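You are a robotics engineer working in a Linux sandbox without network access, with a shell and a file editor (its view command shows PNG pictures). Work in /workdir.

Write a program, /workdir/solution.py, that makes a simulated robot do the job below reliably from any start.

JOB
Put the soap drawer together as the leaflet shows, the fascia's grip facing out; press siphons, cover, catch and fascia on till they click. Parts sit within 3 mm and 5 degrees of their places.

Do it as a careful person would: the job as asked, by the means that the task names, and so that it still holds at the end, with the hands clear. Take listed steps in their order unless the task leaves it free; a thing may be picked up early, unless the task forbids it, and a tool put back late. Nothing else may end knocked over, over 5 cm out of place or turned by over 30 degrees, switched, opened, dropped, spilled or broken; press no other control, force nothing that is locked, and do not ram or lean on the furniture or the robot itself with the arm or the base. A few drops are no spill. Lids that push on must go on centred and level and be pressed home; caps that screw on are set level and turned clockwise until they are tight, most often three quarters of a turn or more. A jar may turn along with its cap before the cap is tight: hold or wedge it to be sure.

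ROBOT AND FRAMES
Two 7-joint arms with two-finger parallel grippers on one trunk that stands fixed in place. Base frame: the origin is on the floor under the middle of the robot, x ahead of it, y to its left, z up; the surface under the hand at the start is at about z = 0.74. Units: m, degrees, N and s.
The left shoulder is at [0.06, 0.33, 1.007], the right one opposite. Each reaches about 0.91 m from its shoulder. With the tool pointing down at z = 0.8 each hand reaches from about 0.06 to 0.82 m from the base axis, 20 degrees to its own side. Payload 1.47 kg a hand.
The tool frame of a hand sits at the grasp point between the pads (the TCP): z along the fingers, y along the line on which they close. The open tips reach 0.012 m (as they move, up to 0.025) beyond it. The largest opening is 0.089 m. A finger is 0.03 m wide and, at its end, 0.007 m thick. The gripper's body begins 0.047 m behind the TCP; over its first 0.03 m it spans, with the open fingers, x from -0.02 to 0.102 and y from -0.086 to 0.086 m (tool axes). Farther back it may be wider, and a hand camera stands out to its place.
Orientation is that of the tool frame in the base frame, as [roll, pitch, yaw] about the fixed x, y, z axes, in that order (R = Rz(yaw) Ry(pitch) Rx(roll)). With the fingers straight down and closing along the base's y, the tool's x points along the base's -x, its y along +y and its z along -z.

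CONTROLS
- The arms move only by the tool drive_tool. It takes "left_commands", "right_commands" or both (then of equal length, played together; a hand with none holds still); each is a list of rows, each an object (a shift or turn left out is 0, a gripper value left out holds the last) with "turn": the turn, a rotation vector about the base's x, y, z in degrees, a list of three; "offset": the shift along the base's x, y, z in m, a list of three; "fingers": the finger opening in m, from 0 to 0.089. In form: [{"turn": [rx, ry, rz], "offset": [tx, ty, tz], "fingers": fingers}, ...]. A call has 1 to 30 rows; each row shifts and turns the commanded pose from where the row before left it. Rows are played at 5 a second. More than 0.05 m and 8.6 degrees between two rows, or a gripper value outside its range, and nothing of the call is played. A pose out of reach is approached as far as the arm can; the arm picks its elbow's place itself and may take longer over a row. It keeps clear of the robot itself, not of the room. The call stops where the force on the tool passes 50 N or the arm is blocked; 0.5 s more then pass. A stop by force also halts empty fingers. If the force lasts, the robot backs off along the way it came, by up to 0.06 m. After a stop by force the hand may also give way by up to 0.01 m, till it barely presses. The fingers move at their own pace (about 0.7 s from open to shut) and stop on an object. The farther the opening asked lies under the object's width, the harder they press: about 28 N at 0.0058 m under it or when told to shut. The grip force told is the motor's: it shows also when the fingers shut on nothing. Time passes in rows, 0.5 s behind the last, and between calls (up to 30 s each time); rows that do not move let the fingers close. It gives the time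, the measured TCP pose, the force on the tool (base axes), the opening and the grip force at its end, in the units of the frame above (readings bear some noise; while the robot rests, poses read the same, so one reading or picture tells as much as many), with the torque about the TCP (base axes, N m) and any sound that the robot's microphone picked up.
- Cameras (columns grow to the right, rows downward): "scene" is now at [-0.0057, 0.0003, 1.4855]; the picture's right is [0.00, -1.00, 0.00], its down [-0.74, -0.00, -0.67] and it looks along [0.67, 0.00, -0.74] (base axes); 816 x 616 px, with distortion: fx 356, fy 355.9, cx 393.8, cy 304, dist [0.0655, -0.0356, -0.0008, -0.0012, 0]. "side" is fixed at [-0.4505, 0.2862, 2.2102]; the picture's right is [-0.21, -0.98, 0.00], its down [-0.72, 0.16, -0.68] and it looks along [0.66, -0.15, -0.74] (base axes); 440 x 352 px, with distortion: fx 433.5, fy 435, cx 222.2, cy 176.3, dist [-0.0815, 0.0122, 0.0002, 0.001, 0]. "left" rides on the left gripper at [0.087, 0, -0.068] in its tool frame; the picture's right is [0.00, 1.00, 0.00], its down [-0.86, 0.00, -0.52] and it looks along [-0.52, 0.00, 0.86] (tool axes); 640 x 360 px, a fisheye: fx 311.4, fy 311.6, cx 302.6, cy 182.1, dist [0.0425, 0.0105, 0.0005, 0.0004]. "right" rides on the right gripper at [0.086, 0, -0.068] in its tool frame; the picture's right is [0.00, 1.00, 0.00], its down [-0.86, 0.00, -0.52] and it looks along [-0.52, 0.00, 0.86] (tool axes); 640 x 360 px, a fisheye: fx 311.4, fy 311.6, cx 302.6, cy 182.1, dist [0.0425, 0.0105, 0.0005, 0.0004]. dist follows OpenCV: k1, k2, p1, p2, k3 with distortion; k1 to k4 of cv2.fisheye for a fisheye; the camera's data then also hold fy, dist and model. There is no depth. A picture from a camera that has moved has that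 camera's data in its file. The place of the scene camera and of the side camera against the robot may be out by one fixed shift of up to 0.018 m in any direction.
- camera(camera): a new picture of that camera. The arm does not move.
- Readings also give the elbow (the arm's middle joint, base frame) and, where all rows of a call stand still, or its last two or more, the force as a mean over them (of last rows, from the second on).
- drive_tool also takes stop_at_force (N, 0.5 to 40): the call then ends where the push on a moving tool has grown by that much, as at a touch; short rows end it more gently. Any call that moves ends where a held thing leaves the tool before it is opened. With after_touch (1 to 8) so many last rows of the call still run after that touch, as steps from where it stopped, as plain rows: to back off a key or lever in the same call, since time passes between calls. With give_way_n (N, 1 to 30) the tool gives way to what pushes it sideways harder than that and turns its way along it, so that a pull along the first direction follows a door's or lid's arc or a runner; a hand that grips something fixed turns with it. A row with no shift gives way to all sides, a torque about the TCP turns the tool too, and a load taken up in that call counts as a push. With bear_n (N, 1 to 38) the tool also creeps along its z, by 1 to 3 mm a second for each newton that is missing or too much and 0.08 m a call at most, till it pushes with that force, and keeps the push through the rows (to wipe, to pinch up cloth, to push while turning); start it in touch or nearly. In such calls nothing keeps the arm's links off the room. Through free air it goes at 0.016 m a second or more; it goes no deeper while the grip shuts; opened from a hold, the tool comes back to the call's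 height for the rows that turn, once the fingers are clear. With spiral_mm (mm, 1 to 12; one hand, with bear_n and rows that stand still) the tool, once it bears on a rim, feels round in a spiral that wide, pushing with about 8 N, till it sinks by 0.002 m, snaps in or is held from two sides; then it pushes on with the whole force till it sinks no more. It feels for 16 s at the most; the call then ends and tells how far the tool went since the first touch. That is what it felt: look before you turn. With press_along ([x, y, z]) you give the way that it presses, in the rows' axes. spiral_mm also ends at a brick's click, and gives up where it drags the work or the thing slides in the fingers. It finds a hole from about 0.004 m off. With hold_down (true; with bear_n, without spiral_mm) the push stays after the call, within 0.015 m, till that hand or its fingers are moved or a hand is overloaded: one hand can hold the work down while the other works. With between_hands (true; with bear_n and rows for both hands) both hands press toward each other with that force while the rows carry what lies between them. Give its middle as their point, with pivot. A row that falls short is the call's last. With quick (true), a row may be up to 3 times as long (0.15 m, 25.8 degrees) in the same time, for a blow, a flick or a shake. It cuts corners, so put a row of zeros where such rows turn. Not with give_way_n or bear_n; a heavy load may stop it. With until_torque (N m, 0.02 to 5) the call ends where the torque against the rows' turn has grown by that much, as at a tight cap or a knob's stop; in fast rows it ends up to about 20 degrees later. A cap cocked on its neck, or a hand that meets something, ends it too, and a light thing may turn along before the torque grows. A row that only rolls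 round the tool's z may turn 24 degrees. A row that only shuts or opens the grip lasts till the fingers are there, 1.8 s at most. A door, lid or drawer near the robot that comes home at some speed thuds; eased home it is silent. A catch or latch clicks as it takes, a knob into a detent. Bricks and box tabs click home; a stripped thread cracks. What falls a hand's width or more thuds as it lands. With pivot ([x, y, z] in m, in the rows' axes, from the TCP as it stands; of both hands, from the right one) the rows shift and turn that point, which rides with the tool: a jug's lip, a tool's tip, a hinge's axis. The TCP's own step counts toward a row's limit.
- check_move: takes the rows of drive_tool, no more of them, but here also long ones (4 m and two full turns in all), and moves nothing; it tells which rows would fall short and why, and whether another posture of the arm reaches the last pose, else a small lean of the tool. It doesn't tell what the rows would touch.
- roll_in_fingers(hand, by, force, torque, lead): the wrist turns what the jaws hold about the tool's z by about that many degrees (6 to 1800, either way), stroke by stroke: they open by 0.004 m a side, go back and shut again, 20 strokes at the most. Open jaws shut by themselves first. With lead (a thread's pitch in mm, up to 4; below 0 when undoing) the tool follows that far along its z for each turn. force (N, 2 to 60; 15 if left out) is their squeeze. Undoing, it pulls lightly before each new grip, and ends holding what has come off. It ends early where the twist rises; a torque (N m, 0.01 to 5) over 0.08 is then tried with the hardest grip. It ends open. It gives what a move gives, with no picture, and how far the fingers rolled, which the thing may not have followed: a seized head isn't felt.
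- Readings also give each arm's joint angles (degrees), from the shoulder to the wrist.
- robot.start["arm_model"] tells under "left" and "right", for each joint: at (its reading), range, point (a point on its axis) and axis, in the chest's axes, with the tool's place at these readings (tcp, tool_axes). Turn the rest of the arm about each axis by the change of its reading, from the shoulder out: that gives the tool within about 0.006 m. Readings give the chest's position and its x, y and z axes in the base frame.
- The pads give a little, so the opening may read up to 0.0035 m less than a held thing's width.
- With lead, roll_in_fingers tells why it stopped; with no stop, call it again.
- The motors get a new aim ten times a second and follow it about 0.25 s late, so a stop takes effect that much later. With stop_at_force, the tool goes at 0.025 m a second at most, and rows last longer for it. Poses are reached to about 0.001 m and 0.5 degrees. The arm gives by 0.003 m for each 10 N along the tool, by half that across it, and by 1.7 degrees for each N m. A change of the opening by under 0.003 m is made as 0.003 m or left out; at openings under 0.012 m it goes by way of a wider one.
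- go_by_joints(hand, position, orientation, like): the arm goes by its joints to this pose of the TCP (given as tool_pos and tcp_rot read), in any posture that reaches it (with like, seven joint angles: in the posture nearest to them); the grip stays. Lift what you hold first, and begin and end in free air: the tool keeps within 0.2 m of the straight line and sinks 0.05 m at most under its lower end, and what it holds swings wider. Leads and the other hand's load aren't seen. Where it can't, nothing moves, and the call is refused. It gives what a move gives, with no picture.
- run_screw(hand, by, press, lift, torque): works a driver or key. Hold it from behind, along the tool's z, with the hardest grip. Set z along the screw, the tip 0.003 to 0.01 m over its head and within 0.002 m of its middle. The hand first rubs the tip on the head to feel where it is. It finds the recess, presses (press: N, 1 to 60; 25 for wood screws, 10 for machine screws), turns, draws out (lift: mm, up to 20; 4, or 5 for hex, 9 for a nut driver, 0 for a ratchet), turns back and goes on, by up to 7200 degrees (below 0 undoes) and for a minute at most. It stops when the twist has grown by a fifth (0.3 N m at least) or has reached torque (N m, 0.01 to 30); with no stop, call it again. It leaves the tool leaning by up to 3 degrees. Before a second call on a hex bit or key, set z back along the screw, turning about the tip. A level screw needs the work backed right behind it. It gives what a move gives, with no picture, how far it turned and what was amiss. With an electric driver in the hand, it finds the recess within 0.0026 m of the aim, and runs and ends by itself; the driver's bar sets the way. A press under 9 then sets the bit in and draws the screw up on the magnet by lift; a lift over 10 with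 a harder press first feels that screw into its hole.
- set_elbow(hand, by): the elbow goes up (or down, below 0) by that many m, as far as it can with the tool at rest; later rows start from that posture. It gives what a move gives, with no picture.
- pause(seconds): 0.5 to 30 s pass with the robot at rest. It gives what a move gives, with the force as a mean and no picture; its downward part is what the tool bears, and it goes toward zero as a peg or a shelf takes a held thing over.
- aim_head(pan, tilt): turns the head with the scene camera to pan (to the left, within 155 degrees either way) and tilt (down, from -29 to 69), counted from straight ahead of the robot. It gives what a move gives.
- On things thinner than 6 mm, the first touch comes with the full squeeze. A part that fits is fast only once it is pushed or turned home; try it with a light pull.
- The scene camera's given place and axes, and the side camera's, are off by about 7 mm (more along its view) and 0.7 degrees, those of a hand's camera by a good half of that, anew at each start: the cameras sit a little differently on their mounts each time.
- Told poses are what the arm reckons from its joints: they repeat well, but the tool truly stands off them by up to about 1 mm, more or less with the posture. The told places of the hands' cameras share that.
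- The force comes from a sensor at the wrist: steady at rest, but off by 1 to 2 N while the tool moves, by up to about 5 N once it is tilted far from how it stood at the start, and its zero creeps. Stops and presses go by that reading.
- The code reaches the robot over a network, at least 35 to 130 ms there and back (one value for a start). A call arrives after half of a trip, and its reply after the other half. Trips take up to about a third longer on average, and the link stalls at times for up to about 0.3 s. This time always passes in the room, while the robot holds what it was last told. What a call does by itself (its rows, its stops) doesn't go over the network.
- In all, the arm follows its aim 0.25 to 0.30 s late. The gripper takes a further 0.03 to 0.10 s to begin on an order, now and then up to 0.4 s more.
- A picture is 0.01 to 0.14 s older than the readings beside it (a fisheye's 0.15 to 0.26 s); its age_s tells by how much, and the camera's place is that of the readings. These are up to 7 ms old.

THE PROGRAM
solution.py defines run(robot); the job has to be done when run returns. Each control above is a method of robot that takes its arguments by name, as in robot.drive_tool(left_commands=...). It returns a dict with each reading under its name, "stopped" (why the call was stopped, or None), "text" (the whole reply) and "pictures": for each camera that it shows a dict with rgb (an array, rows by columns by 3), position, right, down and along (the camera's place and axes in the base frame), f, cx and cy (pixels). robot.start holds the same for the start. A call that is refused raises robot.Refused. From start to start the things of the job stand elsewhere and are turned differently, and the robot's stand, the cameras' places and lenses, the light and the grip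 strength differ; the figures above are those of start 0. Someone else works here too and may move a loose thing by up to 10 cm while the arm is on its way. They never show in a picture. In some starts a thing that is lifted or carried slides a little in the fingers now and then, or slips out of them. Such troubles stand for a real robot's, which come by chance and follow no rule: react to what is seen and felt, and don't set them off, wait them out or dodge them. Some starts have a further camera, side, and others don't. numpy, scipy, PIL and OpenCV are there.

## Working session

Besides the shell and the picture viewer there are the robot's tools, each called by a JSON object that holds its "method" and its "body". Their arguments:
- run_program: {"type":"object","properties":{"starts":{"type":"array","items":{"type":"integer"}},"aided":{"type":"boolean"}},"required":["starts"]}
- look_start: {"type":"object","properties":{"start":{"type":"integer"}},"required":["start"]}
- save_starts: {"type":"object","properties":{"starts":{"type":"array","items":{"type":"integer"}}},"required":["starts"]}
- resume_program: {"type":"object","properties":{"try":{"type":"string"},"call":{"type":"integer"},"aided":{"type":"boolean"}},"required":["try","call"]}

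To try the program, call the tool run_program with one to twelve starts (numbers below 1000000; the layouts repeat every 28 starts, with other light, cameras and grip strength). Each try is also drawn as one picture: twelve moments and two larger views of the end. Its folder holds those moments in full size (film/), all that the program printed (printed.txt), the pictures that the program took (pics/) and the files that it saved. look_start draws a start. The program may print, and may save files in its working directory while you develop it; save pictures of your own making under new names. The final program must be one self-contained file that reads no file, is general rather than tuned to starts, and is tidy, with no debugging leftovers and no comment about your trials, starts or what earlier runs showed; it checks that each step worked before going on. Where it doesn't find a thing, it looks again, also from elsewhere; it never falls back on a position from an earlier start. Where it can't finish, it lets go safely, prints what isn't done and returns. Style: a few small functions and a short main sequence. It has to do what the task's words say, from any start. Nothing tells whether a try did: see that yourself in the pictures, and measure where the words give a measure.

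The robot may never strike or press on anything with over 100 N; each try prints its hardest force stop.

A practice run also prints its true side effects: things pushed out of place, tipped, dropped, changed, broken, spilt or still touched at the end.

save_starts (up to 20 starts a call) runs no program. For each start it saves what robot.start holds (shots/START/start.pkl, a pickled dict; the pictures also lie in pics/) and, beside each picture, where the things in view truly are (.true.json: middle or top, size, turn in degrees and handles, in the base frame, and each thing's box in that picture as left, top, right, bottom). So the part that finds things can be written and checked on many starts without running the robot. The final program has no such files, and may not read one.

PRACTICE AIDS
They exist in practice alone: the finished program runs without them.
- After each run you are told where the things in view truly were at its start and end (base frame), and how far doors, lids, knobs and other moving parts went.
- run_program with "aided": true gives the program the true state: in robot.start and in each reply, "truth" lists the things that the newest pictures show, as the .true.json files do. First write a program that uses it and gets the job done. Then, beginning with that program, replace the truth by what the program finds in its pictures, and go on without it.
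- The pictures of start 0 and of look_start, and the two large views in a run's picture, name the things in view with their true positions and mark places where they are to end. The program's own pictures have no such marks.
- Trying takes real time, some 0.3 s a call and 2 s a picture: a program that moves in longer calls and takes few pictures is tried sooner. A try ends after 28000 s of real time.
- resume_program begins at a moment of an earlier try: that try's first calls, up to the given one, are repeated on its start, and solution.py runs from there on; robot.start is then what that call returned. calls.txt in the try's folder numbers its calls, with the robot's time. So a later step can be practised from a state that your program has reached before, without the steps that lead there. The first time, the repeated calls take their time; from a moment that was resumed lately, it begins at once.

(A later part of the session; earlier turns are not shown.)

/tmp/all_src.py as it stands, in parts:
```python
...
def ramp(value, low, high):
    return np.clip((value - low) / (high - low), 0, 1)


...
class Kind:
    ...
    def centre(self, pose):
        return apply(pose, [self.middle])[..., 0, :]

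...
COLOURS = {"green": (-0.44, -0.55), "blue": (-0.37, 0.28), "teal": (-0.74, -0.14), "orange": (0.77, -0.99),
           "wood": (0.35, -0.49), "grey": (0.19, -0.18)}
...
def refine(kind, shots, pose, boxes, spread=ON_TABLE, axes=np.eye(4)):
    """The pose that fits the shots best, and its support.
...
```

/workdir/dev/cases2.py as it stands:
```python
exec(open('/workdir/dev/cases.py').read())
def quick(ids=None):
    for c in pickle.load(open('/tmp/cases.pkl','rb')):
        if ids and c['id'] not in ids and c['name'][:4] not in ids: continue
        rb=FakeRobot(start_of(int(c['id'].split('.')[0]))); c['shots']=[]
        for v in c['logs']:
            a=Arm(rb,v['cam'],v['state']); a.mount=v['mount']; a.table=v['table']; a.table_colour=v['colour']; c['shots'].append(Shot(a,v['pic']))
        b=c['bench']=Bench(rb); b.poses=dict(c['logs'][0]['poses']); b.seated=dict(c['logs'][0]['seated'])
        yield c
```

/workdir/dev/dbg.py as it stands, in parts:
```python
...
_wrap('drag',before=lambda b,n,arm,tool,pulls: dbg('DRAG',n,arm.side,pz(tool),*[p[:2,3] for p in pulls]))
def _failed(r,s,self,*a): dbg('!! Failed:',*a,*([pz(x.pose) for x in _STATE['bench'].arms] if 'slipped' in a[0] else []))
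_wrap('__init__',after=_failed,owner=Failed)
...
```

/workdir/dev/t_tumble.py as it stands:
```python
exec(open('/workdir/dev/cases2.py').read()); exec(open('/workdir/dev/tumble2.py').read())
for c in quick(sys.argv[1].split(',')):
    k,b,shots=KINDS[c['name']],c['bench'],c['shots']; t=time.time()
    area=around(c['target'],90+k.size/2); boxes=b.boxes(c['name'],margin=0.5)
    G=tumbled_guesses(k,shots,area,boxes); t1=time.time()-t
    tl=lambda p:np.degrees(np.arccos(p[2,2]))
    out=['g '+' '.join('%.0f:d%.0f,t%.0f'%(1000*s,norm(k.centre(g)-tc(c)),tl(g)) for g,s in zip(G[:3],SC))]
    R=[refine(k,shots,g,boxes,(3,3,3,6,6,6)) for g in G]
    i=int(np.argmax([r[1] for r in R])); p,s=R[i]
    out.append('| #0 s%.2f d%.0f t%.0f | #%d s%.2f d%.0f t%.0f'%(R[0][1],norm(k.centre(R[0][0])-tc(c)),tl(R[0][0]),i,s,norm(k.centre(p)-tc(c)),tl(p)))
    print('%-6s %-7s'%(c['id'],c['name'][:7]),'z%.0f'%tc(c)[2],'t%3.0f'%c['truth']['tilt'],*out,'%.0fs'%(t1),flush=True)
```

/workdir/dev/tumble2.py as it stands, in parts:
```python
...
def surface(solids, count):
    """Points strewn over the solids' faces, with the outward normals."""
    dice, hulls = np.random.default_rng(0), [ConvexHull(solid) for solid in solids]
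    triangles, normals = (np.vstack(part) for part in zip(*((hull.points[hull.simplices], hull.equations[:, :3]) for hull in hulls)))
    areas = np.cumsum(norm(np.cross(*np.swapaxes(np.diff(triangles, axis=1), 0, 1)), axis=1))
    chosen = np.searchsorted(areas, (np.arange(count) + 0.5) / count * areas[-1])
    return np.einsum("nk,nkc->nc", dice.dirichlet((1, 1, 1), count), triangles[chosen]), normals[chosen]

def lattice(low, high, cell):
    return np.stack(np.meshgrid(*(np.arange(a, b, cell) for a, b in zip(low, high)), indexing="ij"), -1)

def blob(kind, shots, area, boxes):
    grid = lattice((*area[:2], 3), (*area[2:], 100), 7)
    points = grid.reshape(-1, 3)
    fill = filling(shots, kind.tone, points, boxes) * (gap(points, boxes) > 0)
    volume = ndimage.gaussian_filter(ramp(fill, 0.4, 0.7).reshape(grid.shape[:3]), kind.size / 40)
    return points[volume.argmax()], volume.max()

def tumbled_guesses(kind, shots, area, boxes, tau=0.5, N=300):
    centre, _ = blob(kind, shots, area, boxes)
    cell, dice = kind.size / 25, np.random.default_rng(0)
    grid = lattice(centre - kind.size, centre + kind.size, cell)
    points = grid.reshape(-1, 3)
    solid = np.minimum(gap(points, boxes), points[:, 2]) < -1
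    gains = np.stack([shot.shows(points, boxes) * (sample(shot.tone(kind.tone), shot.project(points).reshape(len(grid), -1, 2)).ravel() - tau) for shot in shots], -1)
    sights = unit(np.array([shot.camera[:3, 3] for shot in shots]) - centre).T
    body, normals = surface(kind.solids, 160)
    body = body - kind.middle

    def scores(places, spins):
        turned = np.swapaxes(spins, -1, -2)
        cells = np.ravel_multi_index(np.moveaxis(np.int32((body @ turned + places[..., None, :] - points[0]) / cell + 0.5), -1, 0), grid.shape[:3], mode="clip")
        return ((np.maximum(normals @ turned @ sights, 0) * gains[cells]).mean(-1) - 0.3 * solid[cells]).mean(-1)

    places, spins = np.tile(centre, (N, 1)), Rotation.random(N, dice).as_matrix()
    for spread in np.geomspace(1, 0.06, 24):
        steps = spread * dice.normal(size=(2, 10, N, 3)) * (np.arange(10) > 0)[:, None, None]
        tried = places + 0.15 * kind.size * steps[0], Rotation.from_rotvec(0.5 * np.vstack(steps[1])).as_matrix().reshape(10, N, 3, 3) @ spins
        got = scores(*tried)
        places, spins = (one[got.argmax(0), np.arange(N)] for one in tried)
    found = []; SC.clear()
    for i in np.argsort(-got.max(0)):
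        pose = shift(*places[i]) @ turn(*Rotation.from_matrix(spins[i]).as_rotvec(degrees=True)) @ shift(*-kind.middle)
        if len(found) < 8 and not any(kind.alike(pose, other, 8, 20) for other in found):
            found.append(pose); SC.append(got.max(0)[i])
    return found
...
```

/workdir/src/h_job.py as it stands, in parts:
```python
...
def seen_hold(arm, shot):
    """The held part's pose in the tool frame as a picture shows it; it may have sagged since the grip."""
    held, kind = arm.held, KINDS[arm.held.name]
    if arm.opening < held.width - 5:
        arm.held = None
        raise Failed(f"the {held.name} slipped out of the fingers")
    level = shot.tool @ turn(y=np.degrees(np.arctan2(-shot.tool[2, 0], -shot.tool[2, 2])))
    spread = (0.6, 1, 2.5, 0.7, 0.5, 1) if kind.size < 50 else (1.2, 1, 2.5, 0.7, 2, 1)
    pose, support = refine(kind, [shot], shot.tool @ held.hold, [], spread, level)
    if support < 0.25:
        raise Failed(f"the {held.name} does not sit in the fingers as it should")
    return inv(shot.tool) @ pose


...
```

```bash
cd /workdir/runs; for f in 0{09,10,11,12}_*/log.txt; do awk -v f=$f '/MOVE|INSERT|HAND/{last=$0} /slipped/{print f; print "   " substr(last,1,90); print "   " substr($0,1,150); n=1; next} n&&/see /&&!/see shell/&&!/see block/{print "   " substr($0,1,130); n=0}' $f; done | sed 's/ out of the fingers//; s/!! Failed: //' | cut -c1-140
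```

```text
011_start28/log.txt
   [133|c83|p14] MOVE green siphon r c2.0 lean 28>62 w24 g0.7 at(560,-210)
   [150|c90|p15] the green siphon slipped
   [160|c100|p17]   see green siphon s0.78 e0.0 up0 (592.8 -219.9) y-176 sure true(592 -221 12 y4 t90)
011_start33/log.txt
   [114|c64|p12] MOVE green siphon r c3.0 lean 28>62 w24 g0.7 at(560,-480)
   [138|c73|p13] the green siphon slipped
   [148|c81|p15]   see green siphon s0.73 e0.9 up0 (563.3 -434.5) y157 sure true(565 -434 12 y155 t90)
011_start33/log.txt
   [436|c270|p45] INSERT gate l c0.5 lean 0>0 w28 g0.0 at(553,-67)
   [459|c284|p47] the gate slipped
   [468|c294|p49]   see gate  []  true(552 -68 38 y-77 t0)
011_start44/log.txt
   [177|c107|p18] INSERT green siphon r c0.2 lean 0>0 w24 g0.0 at(501,-64)
   [190|c116|p19] the green siphon slipped
   [201|c124|p21]   see green siphon  []  true(520 -389 12 y44 t90)
011_start44/log.txt
   [676|c465|p71] INSERT divider l c0.4 lean 0>0 w28 g0.0 at(559,-16)
   [691|c474|p72] the divider slipped
   [697|c482|p74]   see divider s0.26 e0.0 up0 (562.2 53.1) y-4 sure true(553 64 3 y-94 t88)
011_start52/log.txt
   [656|c442|p70] HAND l c3.2 lean 28>44 w72 g1.4 at(450,80) / r c1.5 lean 0>0 w22 g0.0 at(56
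   [676|c451|p71] the fascia slipped
   [692|c461|p73]   see fascia s0.95 e0.0 up0 (787.5 180.9) y-103 sure true(787 180 11 y-103 t87)
012_start56/log.txt
   [472|c278|p43] MOVE catch r c3.1 lean 28>62 w24 g0.7 at(500,-120)
   [500|c288|p44] the catch slipped (420.4 590.4 240.2 | -179.9 -0.1 0.0) (511.4 -140.2 50.0 | -121.5 -26.3 -105.2)
   [525|c303|p46]   see catch s0.89 e0.0 up1 | s0.83 e0.0 up0 | s0.84 e-0.2 up0 (513.2 -147.2) y35  true(513 -148 13 y-146 t0)
012_start58/log.txt
   [177|c100|p16] INSERT green siphon l c0.3 lean 0>0 w24 g0.0 at(463,328)
   [199|c111|p17] the green siphon slipped (522.7 -23.3 136.8 | 179.9 0.0 39.6) (420.6 -589.7 240.1 | -179.7 -0.0 -0.2)
   [210|c119|p19]   see green siphon s0.23 e0.0 up0 (622.5 47.9) y-78 sure true(621 49 12 y-44 t90)
012_start58/log.txt
   [451|c242|p34] INSERT divider l c0.8 lean 0>0 w28 g0.0 at(419,272)
   [466|c251|p35] the divider slipped (686.3 269.8 163.7 | 179.8 0.3 8.5) (420.2 -589.5 240.6 | -179.9 0.1 0.2)
   [474|c259|p37]   see divider s0.24 e0.0 up1 (656.0 273.3) y-98 sure true(669 215 18 y74 t104)
012_start60/log.txt
   [551|c332|p50] MOVE catch r c2.5 lean 0>0 w24 g0.0 at(554,-259)
   [573|c341|p51] the catch slipped (419.5 589.8 240.1 | -179.8 0.1 -0.2) (560.0 -269.7 62.8 | -180.0 -0.4 60.0)
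   [584|c351|p53]   see catch s0.89 e0.0 up0 (543.7 -277.5) y18 sure true(543 -277 9 y18 t90)
012_start77/log.txt
   [242|c128|p20] MOVE blue siphon l c2.7 lean 28>62 w20 g0.7 at(470,-30)
   [260|c137|p21] the blue siphon slipped (558.6 373.1 151.0 | 153.9 10.6 -110.9) (420.1 -590.1 239.6 | -179.7 0.1 0.2)
   [268|c145|p23]   see blue siphon s0.82 e0.0 up0 | s0.72 e0.0 up0 (538.7 449.7) y-163  true(538 449 10 y17 t90)awk: fatal: cannot open file `009_*/log.txt' for reading: No such file or directory
```

```bash
cd /workdir/dev; python3 - <<'EOF'
t=open('tumble2.py').read()
t=t.replace("ramp(fill, 0.4, 0.7)","ramp(fill - level(kind), -0.1, 0.2)").replace("tau=0.5, N=300):","N=200):\n    tau = level(kind)")
t=t.replace("def lattice","def level(kind): return 0.25 if kind.tone in COLOURS else 0.55\n\ndef lattice")
t=t.replace("    body = body - kind.middle\n","    body, normals = body - kind.middle, normals * (kind.outlined | (normals[:, 2:] > 0.5))\n").replace("surface(kind.solids, 160)","surface(kind.solids, 240)").replace("kind.size / 25","kind.size / 32").replace("len(found) < 8","len(found) < 16").replace("other, 8, 20","other, 5, 12")
open('tumble2.py','w').write(t)
t=open('t_tumble.py').read()
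t=t.replace("R=[refine(k,shots,g,boxes,(3,3,3,6,6,6)) for g in G]","R=[refine(k,shots,refine(k,shots,g,boxes,(6,6,6,12,12,12))[0],boxes,(3,3,3,6,6,6)) for g in G]; R1=[refine(k,shots,g,boxes,(4,4,4,10,10,10)) for g in G]; p1,s1=max(R1,key=lambda r:r[1])").replace("G[:3]","G[:2]").replace("'%.0fs'%(t1)","'| one s%.2f d%.0f t%.0f'%(s1,norm(k.centre(p1)-tc(c)),tl(p1)),'%.0fs %.0fs'%(t1,time.time()-t)")
open('t_tumble.py','w').write(t)
EOF
(timeout 570 python3 - 59.31,59.46,62.62,64.48,66.35,66.45,68.73,69.40,69.56,74.59,74.72 < t_tumble.py > /tmp/o1 2>&1 &); timeout 570 python3 - 75.37,75.52,76.32,78.19,78.29,79.53,82.28,82.33,82.40,76.55,79.38,79.19 < t_tumble.py > /tmp/o2 2>&1; cat /tmp/o1 /tmp/o2
```

```text
59.31  gate    z7 t 88 g 74:d14,t91 72:d2,t90 | #0 s0.23 d12 t102 | #1 s0.63 d2 t90 | one s0.60 d2 t90 28s 38s
59.46  cover   z65 t  0 g 6:d16,t69 6:d30,t98 | #0 s0.14 d13 t60 | #14 s0.23 d34 t100 | one s0.33 d27 t95 26s 36s
62.62  cover   z24 t128 g 44:d161,t17 44:d163,t19 | #0 s0.08 d161 t18 | #11 s0.08 d156 t21 | one s0.08 d156 t21 24s 33s
64.48  cover   z65 t  0 g 41:d12,t18 40:d8,t12 | #0 s0.60 d1 t1 | #0 s0.60 d1 t1 | one s0.60 d1 t2 23s 37s
66.35  gate    z40 t 21 g 31:d6,t18 30:d7,t11 | #0 s0.39 d5 t25 | #1 s0.47 d4 t17 | one s0.45 d4 t17 24s 34s
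66.45  catch   z18 t 90 g 27:d12,t82 27:d14,t100 | #0 s0.41 d3 t92 | #2 s0.54 d6 t112 | one s0.23 d9 t109 26s 31s
68.73  cover   z17 t180 g 16:d17,t63 11:d41,t76 | #0 s0.19 d21 t36 | #13 s0.26 d50 t74 | one s0.27 d47 t74 18s 35s
69.40  gate    z7 t 88 g 120:d5,t87 118:d5,t89 | #0 s0.78 d3 t87 | #10 s0.78 d3 t87 | one s0.79 d3 t87 23s 37s
69.56  cover   z39 t 29 g 54:d2,t29 41:d11,t35 | #0 s0.66 d2 t30 | #0 s0.66 d2 t30 | one s0.66 d2 t30 20s 38s
74.59  cover   z49 t 40 g 25:d15,t57 25:d12,t41 | #0 s0.32 d7 t45 | #1 s0.34 d6 t45 | one s0.34 d6 t46 18s 36s
74.72  fascia  z98 t 16 g 48:d36,t123 46:d51,t71 | #0 s0.17 d32 t121 | #9 s0.76 d1 t164 | one s0.76 d1 t164 24s 35s
75.37  gate    z52 t 76 g 137:d3,t74 133:d6,t81 | #0 s0.62 d2 t78 | #11 s0.62 d2 t78 | one s0.62 d2 t78 28s 40s
75.52  cover   z25 t 22 g 3:d150,t68 3:d128,t91 | #0 s0.03 d148 t75 | #13 s0.10 d135 t83 | one s0.06 d135 t76 25s 37s
76.32  divider z31 t136 g 53:d13,t98 53:d7,t43 | #0 s0.14 d13 t89 | #14 s0.45 d4 t135 | one s0.45 d4 t135 27s 41s
76.55  cover   z65 t  0 g 48:d5,t11 47:d11,t4 | #0 s0.59 d2 t1 | #7 s0.59 d2 t1 | one s0.59 d2 t1 21s 37s
78.19  green s z28 t  0 g 73:d2,t170 70:d10,t170 | #0 s0.48 d3 t171 | #3 s0.51 d4 t162 | one s0.53 d4 t163 21s 27s
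78.29  gate    z56 t 63 g 22:d13,t28 22:d8,t22 | #0 s0.17 d20 t43 | #13 s0.22 d7 t97 | one s0.24 d8 t91 26s 44s
79.19  green s z44 t 60 g 138:d4,t128 137:d4,t55 | #0 s0.75 d2 t121 | #0 s0.75 d2 t121 | one s0.75 d2 t121 23s 33s
79.38  gate    z15 t 75 g 118:d2,t75 115:d13,t94 | #0 s0.80 d1 t76 | #10 s0.80 d1 t76 | one s0.81 d1 t76 23s 42s
79.53  cover   z65 t  0 g 43:d9,t12 39:d7,t2 | #0 s0.58 d2 t1 | #1 s0.60 d2 t1 | one s0.60 d2 t1 20s 38s
82.28  blue si z24 t135 g 47:d3,t148 47:d1,t160 | #0 s0.56 d1 t140 | #4 s0.58 d1 t146 | one s0.55 d1 t147 23s 30s
82.33  divider z30 t 42 g 35:d4,t36 34:d8,t36 | #0 s0.28 d6 t36 | #8 s0.36 d4 t42 | one s0.29 d4 t44 25s 37s
82.40  gate    z21 t 53 g 91:d10,t121 90:d7,t102 | #0 s0.19 d8 t129 | #2 s0.62 d1 t54 | one s0.56 d2 t52 14s 23s
```

```bash
cd /workdir/runs; sed -n '/^def tip/,/^def sides/p' ../dev/p_data.py | head -30; for f in 013_*/log.txt; do grep -A7 "TIP" $f | grep -v "  see" | cut -c1-170 | head -4; done | head -50
```

```text
def tip(bench, outer):
    locate(bench, 'shell')
    if outer:
        bench.seated['cover'] = shift(*KINDS['cover'].seat)
    plan = plan_tipping(bench)
    bench.seated.pop('cover', None)
    if not plan:
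        raise Failed('no tipping plan')
    dbg('TIP', plan[0].side, inv(plan[1].hold)[:3, 3], pz(plan[2][-1]))
    tip_out(bench, *plan)
    place = apply(plan[2][0] @ plan[1].hold, [-tilts(plan[1])[0][:3, 3] * (1, 1, 0)])[0] * (1, 1, 0)
    views(bench, 'cover', place, 2)
    dbg('TIPPED', *[n + _truth(n) for n in ORDER[:6]])
    search(bench, 'fascia')
    dbg('AFTER', *[n + _truth(n) for n in ORDER[:6]])


def sides(bench):
[413|c227|p34] TIP right [-5.5  1.5 49.7] (401.5 -327.7 232.8 | -58.0 0.0 90.0)
[425|c233|p35] !! Failed: the right hand did not arrive: stopped in row 3 (right hand): the force on the tool changed by as much as was asked; the commanded pose now lies
[436|c243|p37] MOVE catch r c2.9 lean 28>62 w24 g0.7 at(560,-330)
[470|c256|p38]   touch 3N True z 30.6 left 5.9 
[585|c338|p50] TIP right [17.5  1.5 49.7] (398.5 -238.1 232.8 | -58.0 0.0 90.0)
[596|c344|p51] !! Failed: the right hand did not arrive: stopped in row 3 (right hand): the force on the tool changed by as much as was asked; the commanded pose now lies
[609|c355|p53] MOVE catch r c2.5 lean 28>62 w24 g0.7 at(560,-300)
[635|c367|p54]   touch 3N True z 29.1 left 4.4 SNAP
[421|c259|p37] TIP left [-5.5  1.5 49.7] (551.5 322.3 232.8 | -58.0 0.0 -90.0)
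[433|c265|p38] !! Failed: the left hand did not arrive: stopped in row 3 (left hand): the force on the tool changed by as much as was asked; the commanded pose now lies o
[455|c281|p41] MOVE catch l c1.9 lean 0>0 w24 g0.0 at(489,36)
--
[506|c274|p38] TIP right [-5.5  1.5 49.7] (448.5 -322.3 232.8 | 58.0 -0.0 -90.0)
[518|c279|p39] !! Failed: the right hand did not arrive: it fell short
[530|c289|p41] MOVE catch r c2.6 lean 28>62 w24 g0.7 at(470,-120)
[559|c301|p42]   touch 3N True z 28.9 left 4.2 SNAP
[789|c366|p61] TIP right [-5.5  1.5 49.7] (401.5 -377.7 232.8 | -58.0 0.0 90.0)
[811|c375|p62] !! Failed: the right hand did not arrive: stopped in row 3 (right hand): the force on the tool changed by as much as was asked; the commanded pose now lies
[822|c385|p64] MOVE catch r c3.1 lean 28>62 w24 g0.7 at(560,-180)
[852|c397|p65]   touch 3N True z 30.8 left 6.1 SNAP
[471|c283|p43] TIP right [-5.5  1.5 49.7] (398.5 -222.3 232.8 | 58.0 -0.0 -90.0)
[490|c290|p44] !! Failed: the right hand did not arrive: it fell short
[510|c304|p47] MOVE catch r c3.3 lean 28>62 w24 g0.7 at(560,-210)
--
[513|c299|p47] TIP right [-5.5  1.5 49.7] (398.5 -222.3 232.8 | 58.0 -0.0 -90.0)
[531|c306|p48] !! Failed: the right hand did not arrive: it fell short
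[541|c316|p50] MOVE catch r c3.2 lean 28>62 w24 g0.7 at(560,-210)
[573|c328|p51]   touch 3N True z 28.7 left 4.0 
[429|c254|p40] TIP left [17.5  1.5 49.7] (398.5 311.9 232.8 | -58.0 0.0 90.0)
[440|c259|p41]     left drive_tool stopped: stopped in row 3 (left hand): the force on the tool passed its limit at 50 N (the readings are from after the  
[440|c259|p41] !! Failed: the left hand did not arrive: stopped in row 3 (left hand): the force on the tool passed its limit at 50 N (the readings are from after the stop
[455|c271|p43] MOVE catch r c3.0 lean 28>62 w24 g0.7 at(530,-270)
[496|c281|p42] TIP right [17.5  1.5 49.7] (457.3 -123.0 232.8 | 54.2 25.1 -73.0)
[515|c289|p43] !! Failed: the right hand did not arrive: stopped in row 2 (right hand): the force on the tool changed by as much as was asked; the commanded pose now lies
[535|c303|p46] MOVE catch r c3.1 lean 28>62 w24 g0.7 at(440,-90)
--
[367|c216|p32] TIP left [-5.5  1.5 49.7] (401.5 272.3 232.8 | -58.0 0.0 90.0)
[377|c221|p33] !! Failed: the left hand did not arrive: it fell short
[394|c233|p35] MOVE catch r c3.3 lean 28>62 w24 g0.7 at(590,-240)
[426|c246|p36]   touch 3N True z 28.8 left 4.1 
[474|c272|p41] TIP right [-5.5  1.5 49.7] (548.5 -322.3 232.8 | 58.0 -0.0 -90.0)
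[491|c279|p42] !! Failed: the right hand did not arrive: it fell short
[503|c289|p44] MOVE catch r c3.3 lean 28>62 w24 g0.7 at(470,-210)
[530|c301|p45]   touch 3N True z 28.7 left 4.0 
[529|c291|p43] TIP left [17.5  1.5 49.7] (401.5 388.1 232.8 | 58.0 -0.0 -90.0)
[548|c299|p44] !! Failed: the left hand did not arrive: stopped in row 3 (left hand): the force on the tool changed by as much as was asked; the commanded pose now lies o
[564|c311|p46] MOVE catch r c3.3 lean 28>62 w24 g0.7 at(440,-90)
[599|c324|p47]   touch 3N True z 29.1 left 4.4 SNAP
```

```bash
cd /workdir; diff src_012/b_things.py src/b_things.py | cut -c1-200; diff src_012/g_plan.py src/g_plan.py | head -40 | cut -c1-200; grep -h "MOVE shell" runs/01[123]*/log.txt | cut -c1-80
```

```text
7c7,9
< RIM = 51
---
> BELOW, AHEAD = (0, 0, -1), (0, -1, 0)
> FLOOR, RIM = 3.5, 51
> LEDGE = [(x, -127, 5) for x in (-75, -30, 0, 30, 75)]
14c16
<     solids: list                                    # convex pieces; the last one is its handle
---
>     solids: list                                    # convex pieces
20c22
<     holes: list = field(default_factory=list)       # dark openings: (middle, normal, half sizes)
---
>     holes: list = field(default_factory=list)       # dark openings, face by face: (normal, half sizes, middles)
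21a24
>     handles: list = None                            # where to grip it, if not by its solids; the last is best
28c31
<         self.bulk = self.bulk or self.solids
---
>         self.bulk, self.handles = self.bulk or self.solids, self.handles or self.solids
30a34,35
>         self.core = skin([solid - 1.5 * np.sign(solid - solid.mean(0)) for solid in self.solids], self.size / 4)
>         self.core = self.core[norm(self.core[:, :2], axis=1) < (corners[:, 0].max() if self.symmetry > 2 else np.inf)]
49c54
<                 holes=[((0, 0, 0), (0, 0, -1), (bore / 2, bore / 2, 0))])
---
>                 holes=[(BELOW, (bore / 2, bore / 2, 0), [(0, 0, 0)])])
67c72,75
<     return Kind("rim", [box(170, 220, (0, RIM)), box(*walls[-1], (0, RIM))], symmetry=1, outlined=False, pinch=1,
---
>     fittings += [box((x - 2, x + 2), (y - 6, y + 6), (0, 48)) for x, y in ((-80, 30), (-24, 30), (36, -10), (80, -10))]
>     fittings += [box((0, 12), (y - 6, y + 6), (0, 38)) for y in (-52, 42)]
>     handles = [box(*wall, (0, RIM)) for wall in (((-85, -82), (-35, 5)), ((82, 85), (5, 45)), walls[-1])]
>     return Kind("rim", [box(170, 220, (0, RIM))], symmetry=1, outlined=False, handles=handles, pinch=1, depth=30,
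85,86c93,95
<     "fascia": Kind("white", [box(190, 22, (0, 72))], [turn(x=87), UPRIGHT], symmetry=1, rounding=3, pinch=1, depth=17,
<                    holes=[((x, 0, 0), (0, 0, -1), (10.5, 3.5, 0)) for x in (-55, 55)], seat=(0, -123, 5)),
---
>     "fascia": Kind("white", [box(190, 22, (0, 72))], [turn(x=87), UPRIGHT, turn(x=-90)], symmetry=1, rounding=3,
>                    holes=[(BELOW, (10.5, 3.5, 0), [(-55, 0, 0), (55, 0, 0)]), (AHEAD, (52, 0, 19), [(0, -11, 44)])],
>                    pinch=1, depth=17, seat=(0, -123, 5)),
90c99
<                   holes=[((0, 0, 0), (0, 0, -1), (7.5, 4.5, 0))], seat=(6, 95, 38.5)),
---
>                   holes=[(BELOW, (7.5, 4.5, 0), [(0, 0, 0)])], seat=(6, 95, 38.5)),
33c33
<     for axis, side in product({0, 1, 2} - {vertical}, (1, -1)):
---
>     for corners, axis, side in product(kind.handles, {0, 1, 2} - {vertical}, (1, -1)):
36c36
<         handle = apply(inv(frame), kind.solids[-1])
---
>         handle = apply(inv(frame), corners)
42c42
<             for along in (-15, 65, -65) if length > 100 else {0, 3.5 * np.sign(lean) * (length < 30)}:
---
>             for along in (-15, 65, -65) if length > 150 else {0, 3.5 * np.sign(lean) * (length < 30)}:
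47c47
<                 cost += (ROUGH + abs(skew) / 20) * (skew != 0 and not round_about)
---
>                 cost += (ROUGH + abs(skew) / 20) * (skew != 0 and not round_about) + ROUGH * (corners is not kind.handles[-1])
49c49
<                 if width < 76 and depth > 11 * abs(np.sin(np.radians(2 * lean))) * (up[2] > 0):
---
>                 if width < (9 if name == "shell" else 76) and depth > 11 * abs(np.sin(np.radians(2 * lean))) * (up[2] > 0):
60c60
<     own = [] if name == "shell" or kind.symmetry > 2 else bounds(pose, kind.solids)
---
>     own = [] if kind.symmetry > 2 else bounds(pose, kind.bulk)
204a205,230
> 
> 
> def tilts(grasp):
>     """The shell's poses as it is tipped over the rim that the fingers point to, that rim over the origin."""
>     body = KINDS["shell"].solids[0]
>     lip = np.append(np.sign(inv(grasp.hold)[:2, 2].round(2)) * body.max(0)[:2], RIM)
>     poses = [turn(*angle * unit(np.cross(lip, (0, 0, -1)))) @ shift(*-lip) for angle in range(0, 151, 25)]
>     return np.array([lifted(pose, 45 - min(apply(pose, body)[:, 2].min(), room(pose @ inv(grasp.hold), hand_balls(0), [])))
>                      for pose in poses])
> 
> 
> def plan_tipping(bench):
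>     """An arm, a grasp on the shell, and the tool's way as it tips the shell out over a free place."""
>     boxes, options = bench.boxes("shell", margin=10), []
>     grid = np.array(list(product(range(400, 601, 50), range(-400, 401, 50), [0])), float)
[ 77|c58|p11] MOVE shell l c0.8 lean 0>0 w3 g0.0 at(480,60)
[ 85|c58|p11] MOVE shell l c1.8 lean 0>0 w3 g0.0 at(480,60)
[ 92|c57|p11] MOVE shell l c0.8 lean 0>0 w3 g0.0 at(480,0)
[ 91|c59|p11] MOVE shell l c1.8 lean 0>0 w3 g0.0 at(480,60)
[ 88|c59|p11] MOVE shell l c3.6 lean 15>15 w3 g0.4 at(420,-90)
[ 80|c57|p11] MOVE shell l c3.9 lean 15>15 w3 g0.4 at(420,330)
[ 82|c56|p11] MOVE shell l c5.2 lean 15>15 w3 g0.4 at(570,390)
[ 81|c57|p11] MOVE shell l c0.8 lean 0>0 w3 g0.0 at(480,60)
[ 88|c56|p11] MOVE shell r c0.9 lean 0>0 w3 g0.0 at(450,0)
[ 90|c58|p11] MOVE shell r c2.7 lean 0>0 w3 g0.0 at(420,120)
[ 82|c57|p11] MOVE shell l c3.9 lean 0>0 w3 g0.0 at(420,-120)
[ 87|c57|p11] MOVE shell l c1.1 lean 0>0 w3 g0.0 at(480,30)
[ 93|c61|p11] MOVE shell l c1.4 lean 0>0 w3 g0.0 at(420,90)
[ 84|c57|p11] MOVE shell r c2.6 lean 15>15 w3 g0.4 at(450,-90)
[ 92|c59|p11] MOVE shell l c2.0 lean 0>0 w3 g0.0 at(540,0)
```

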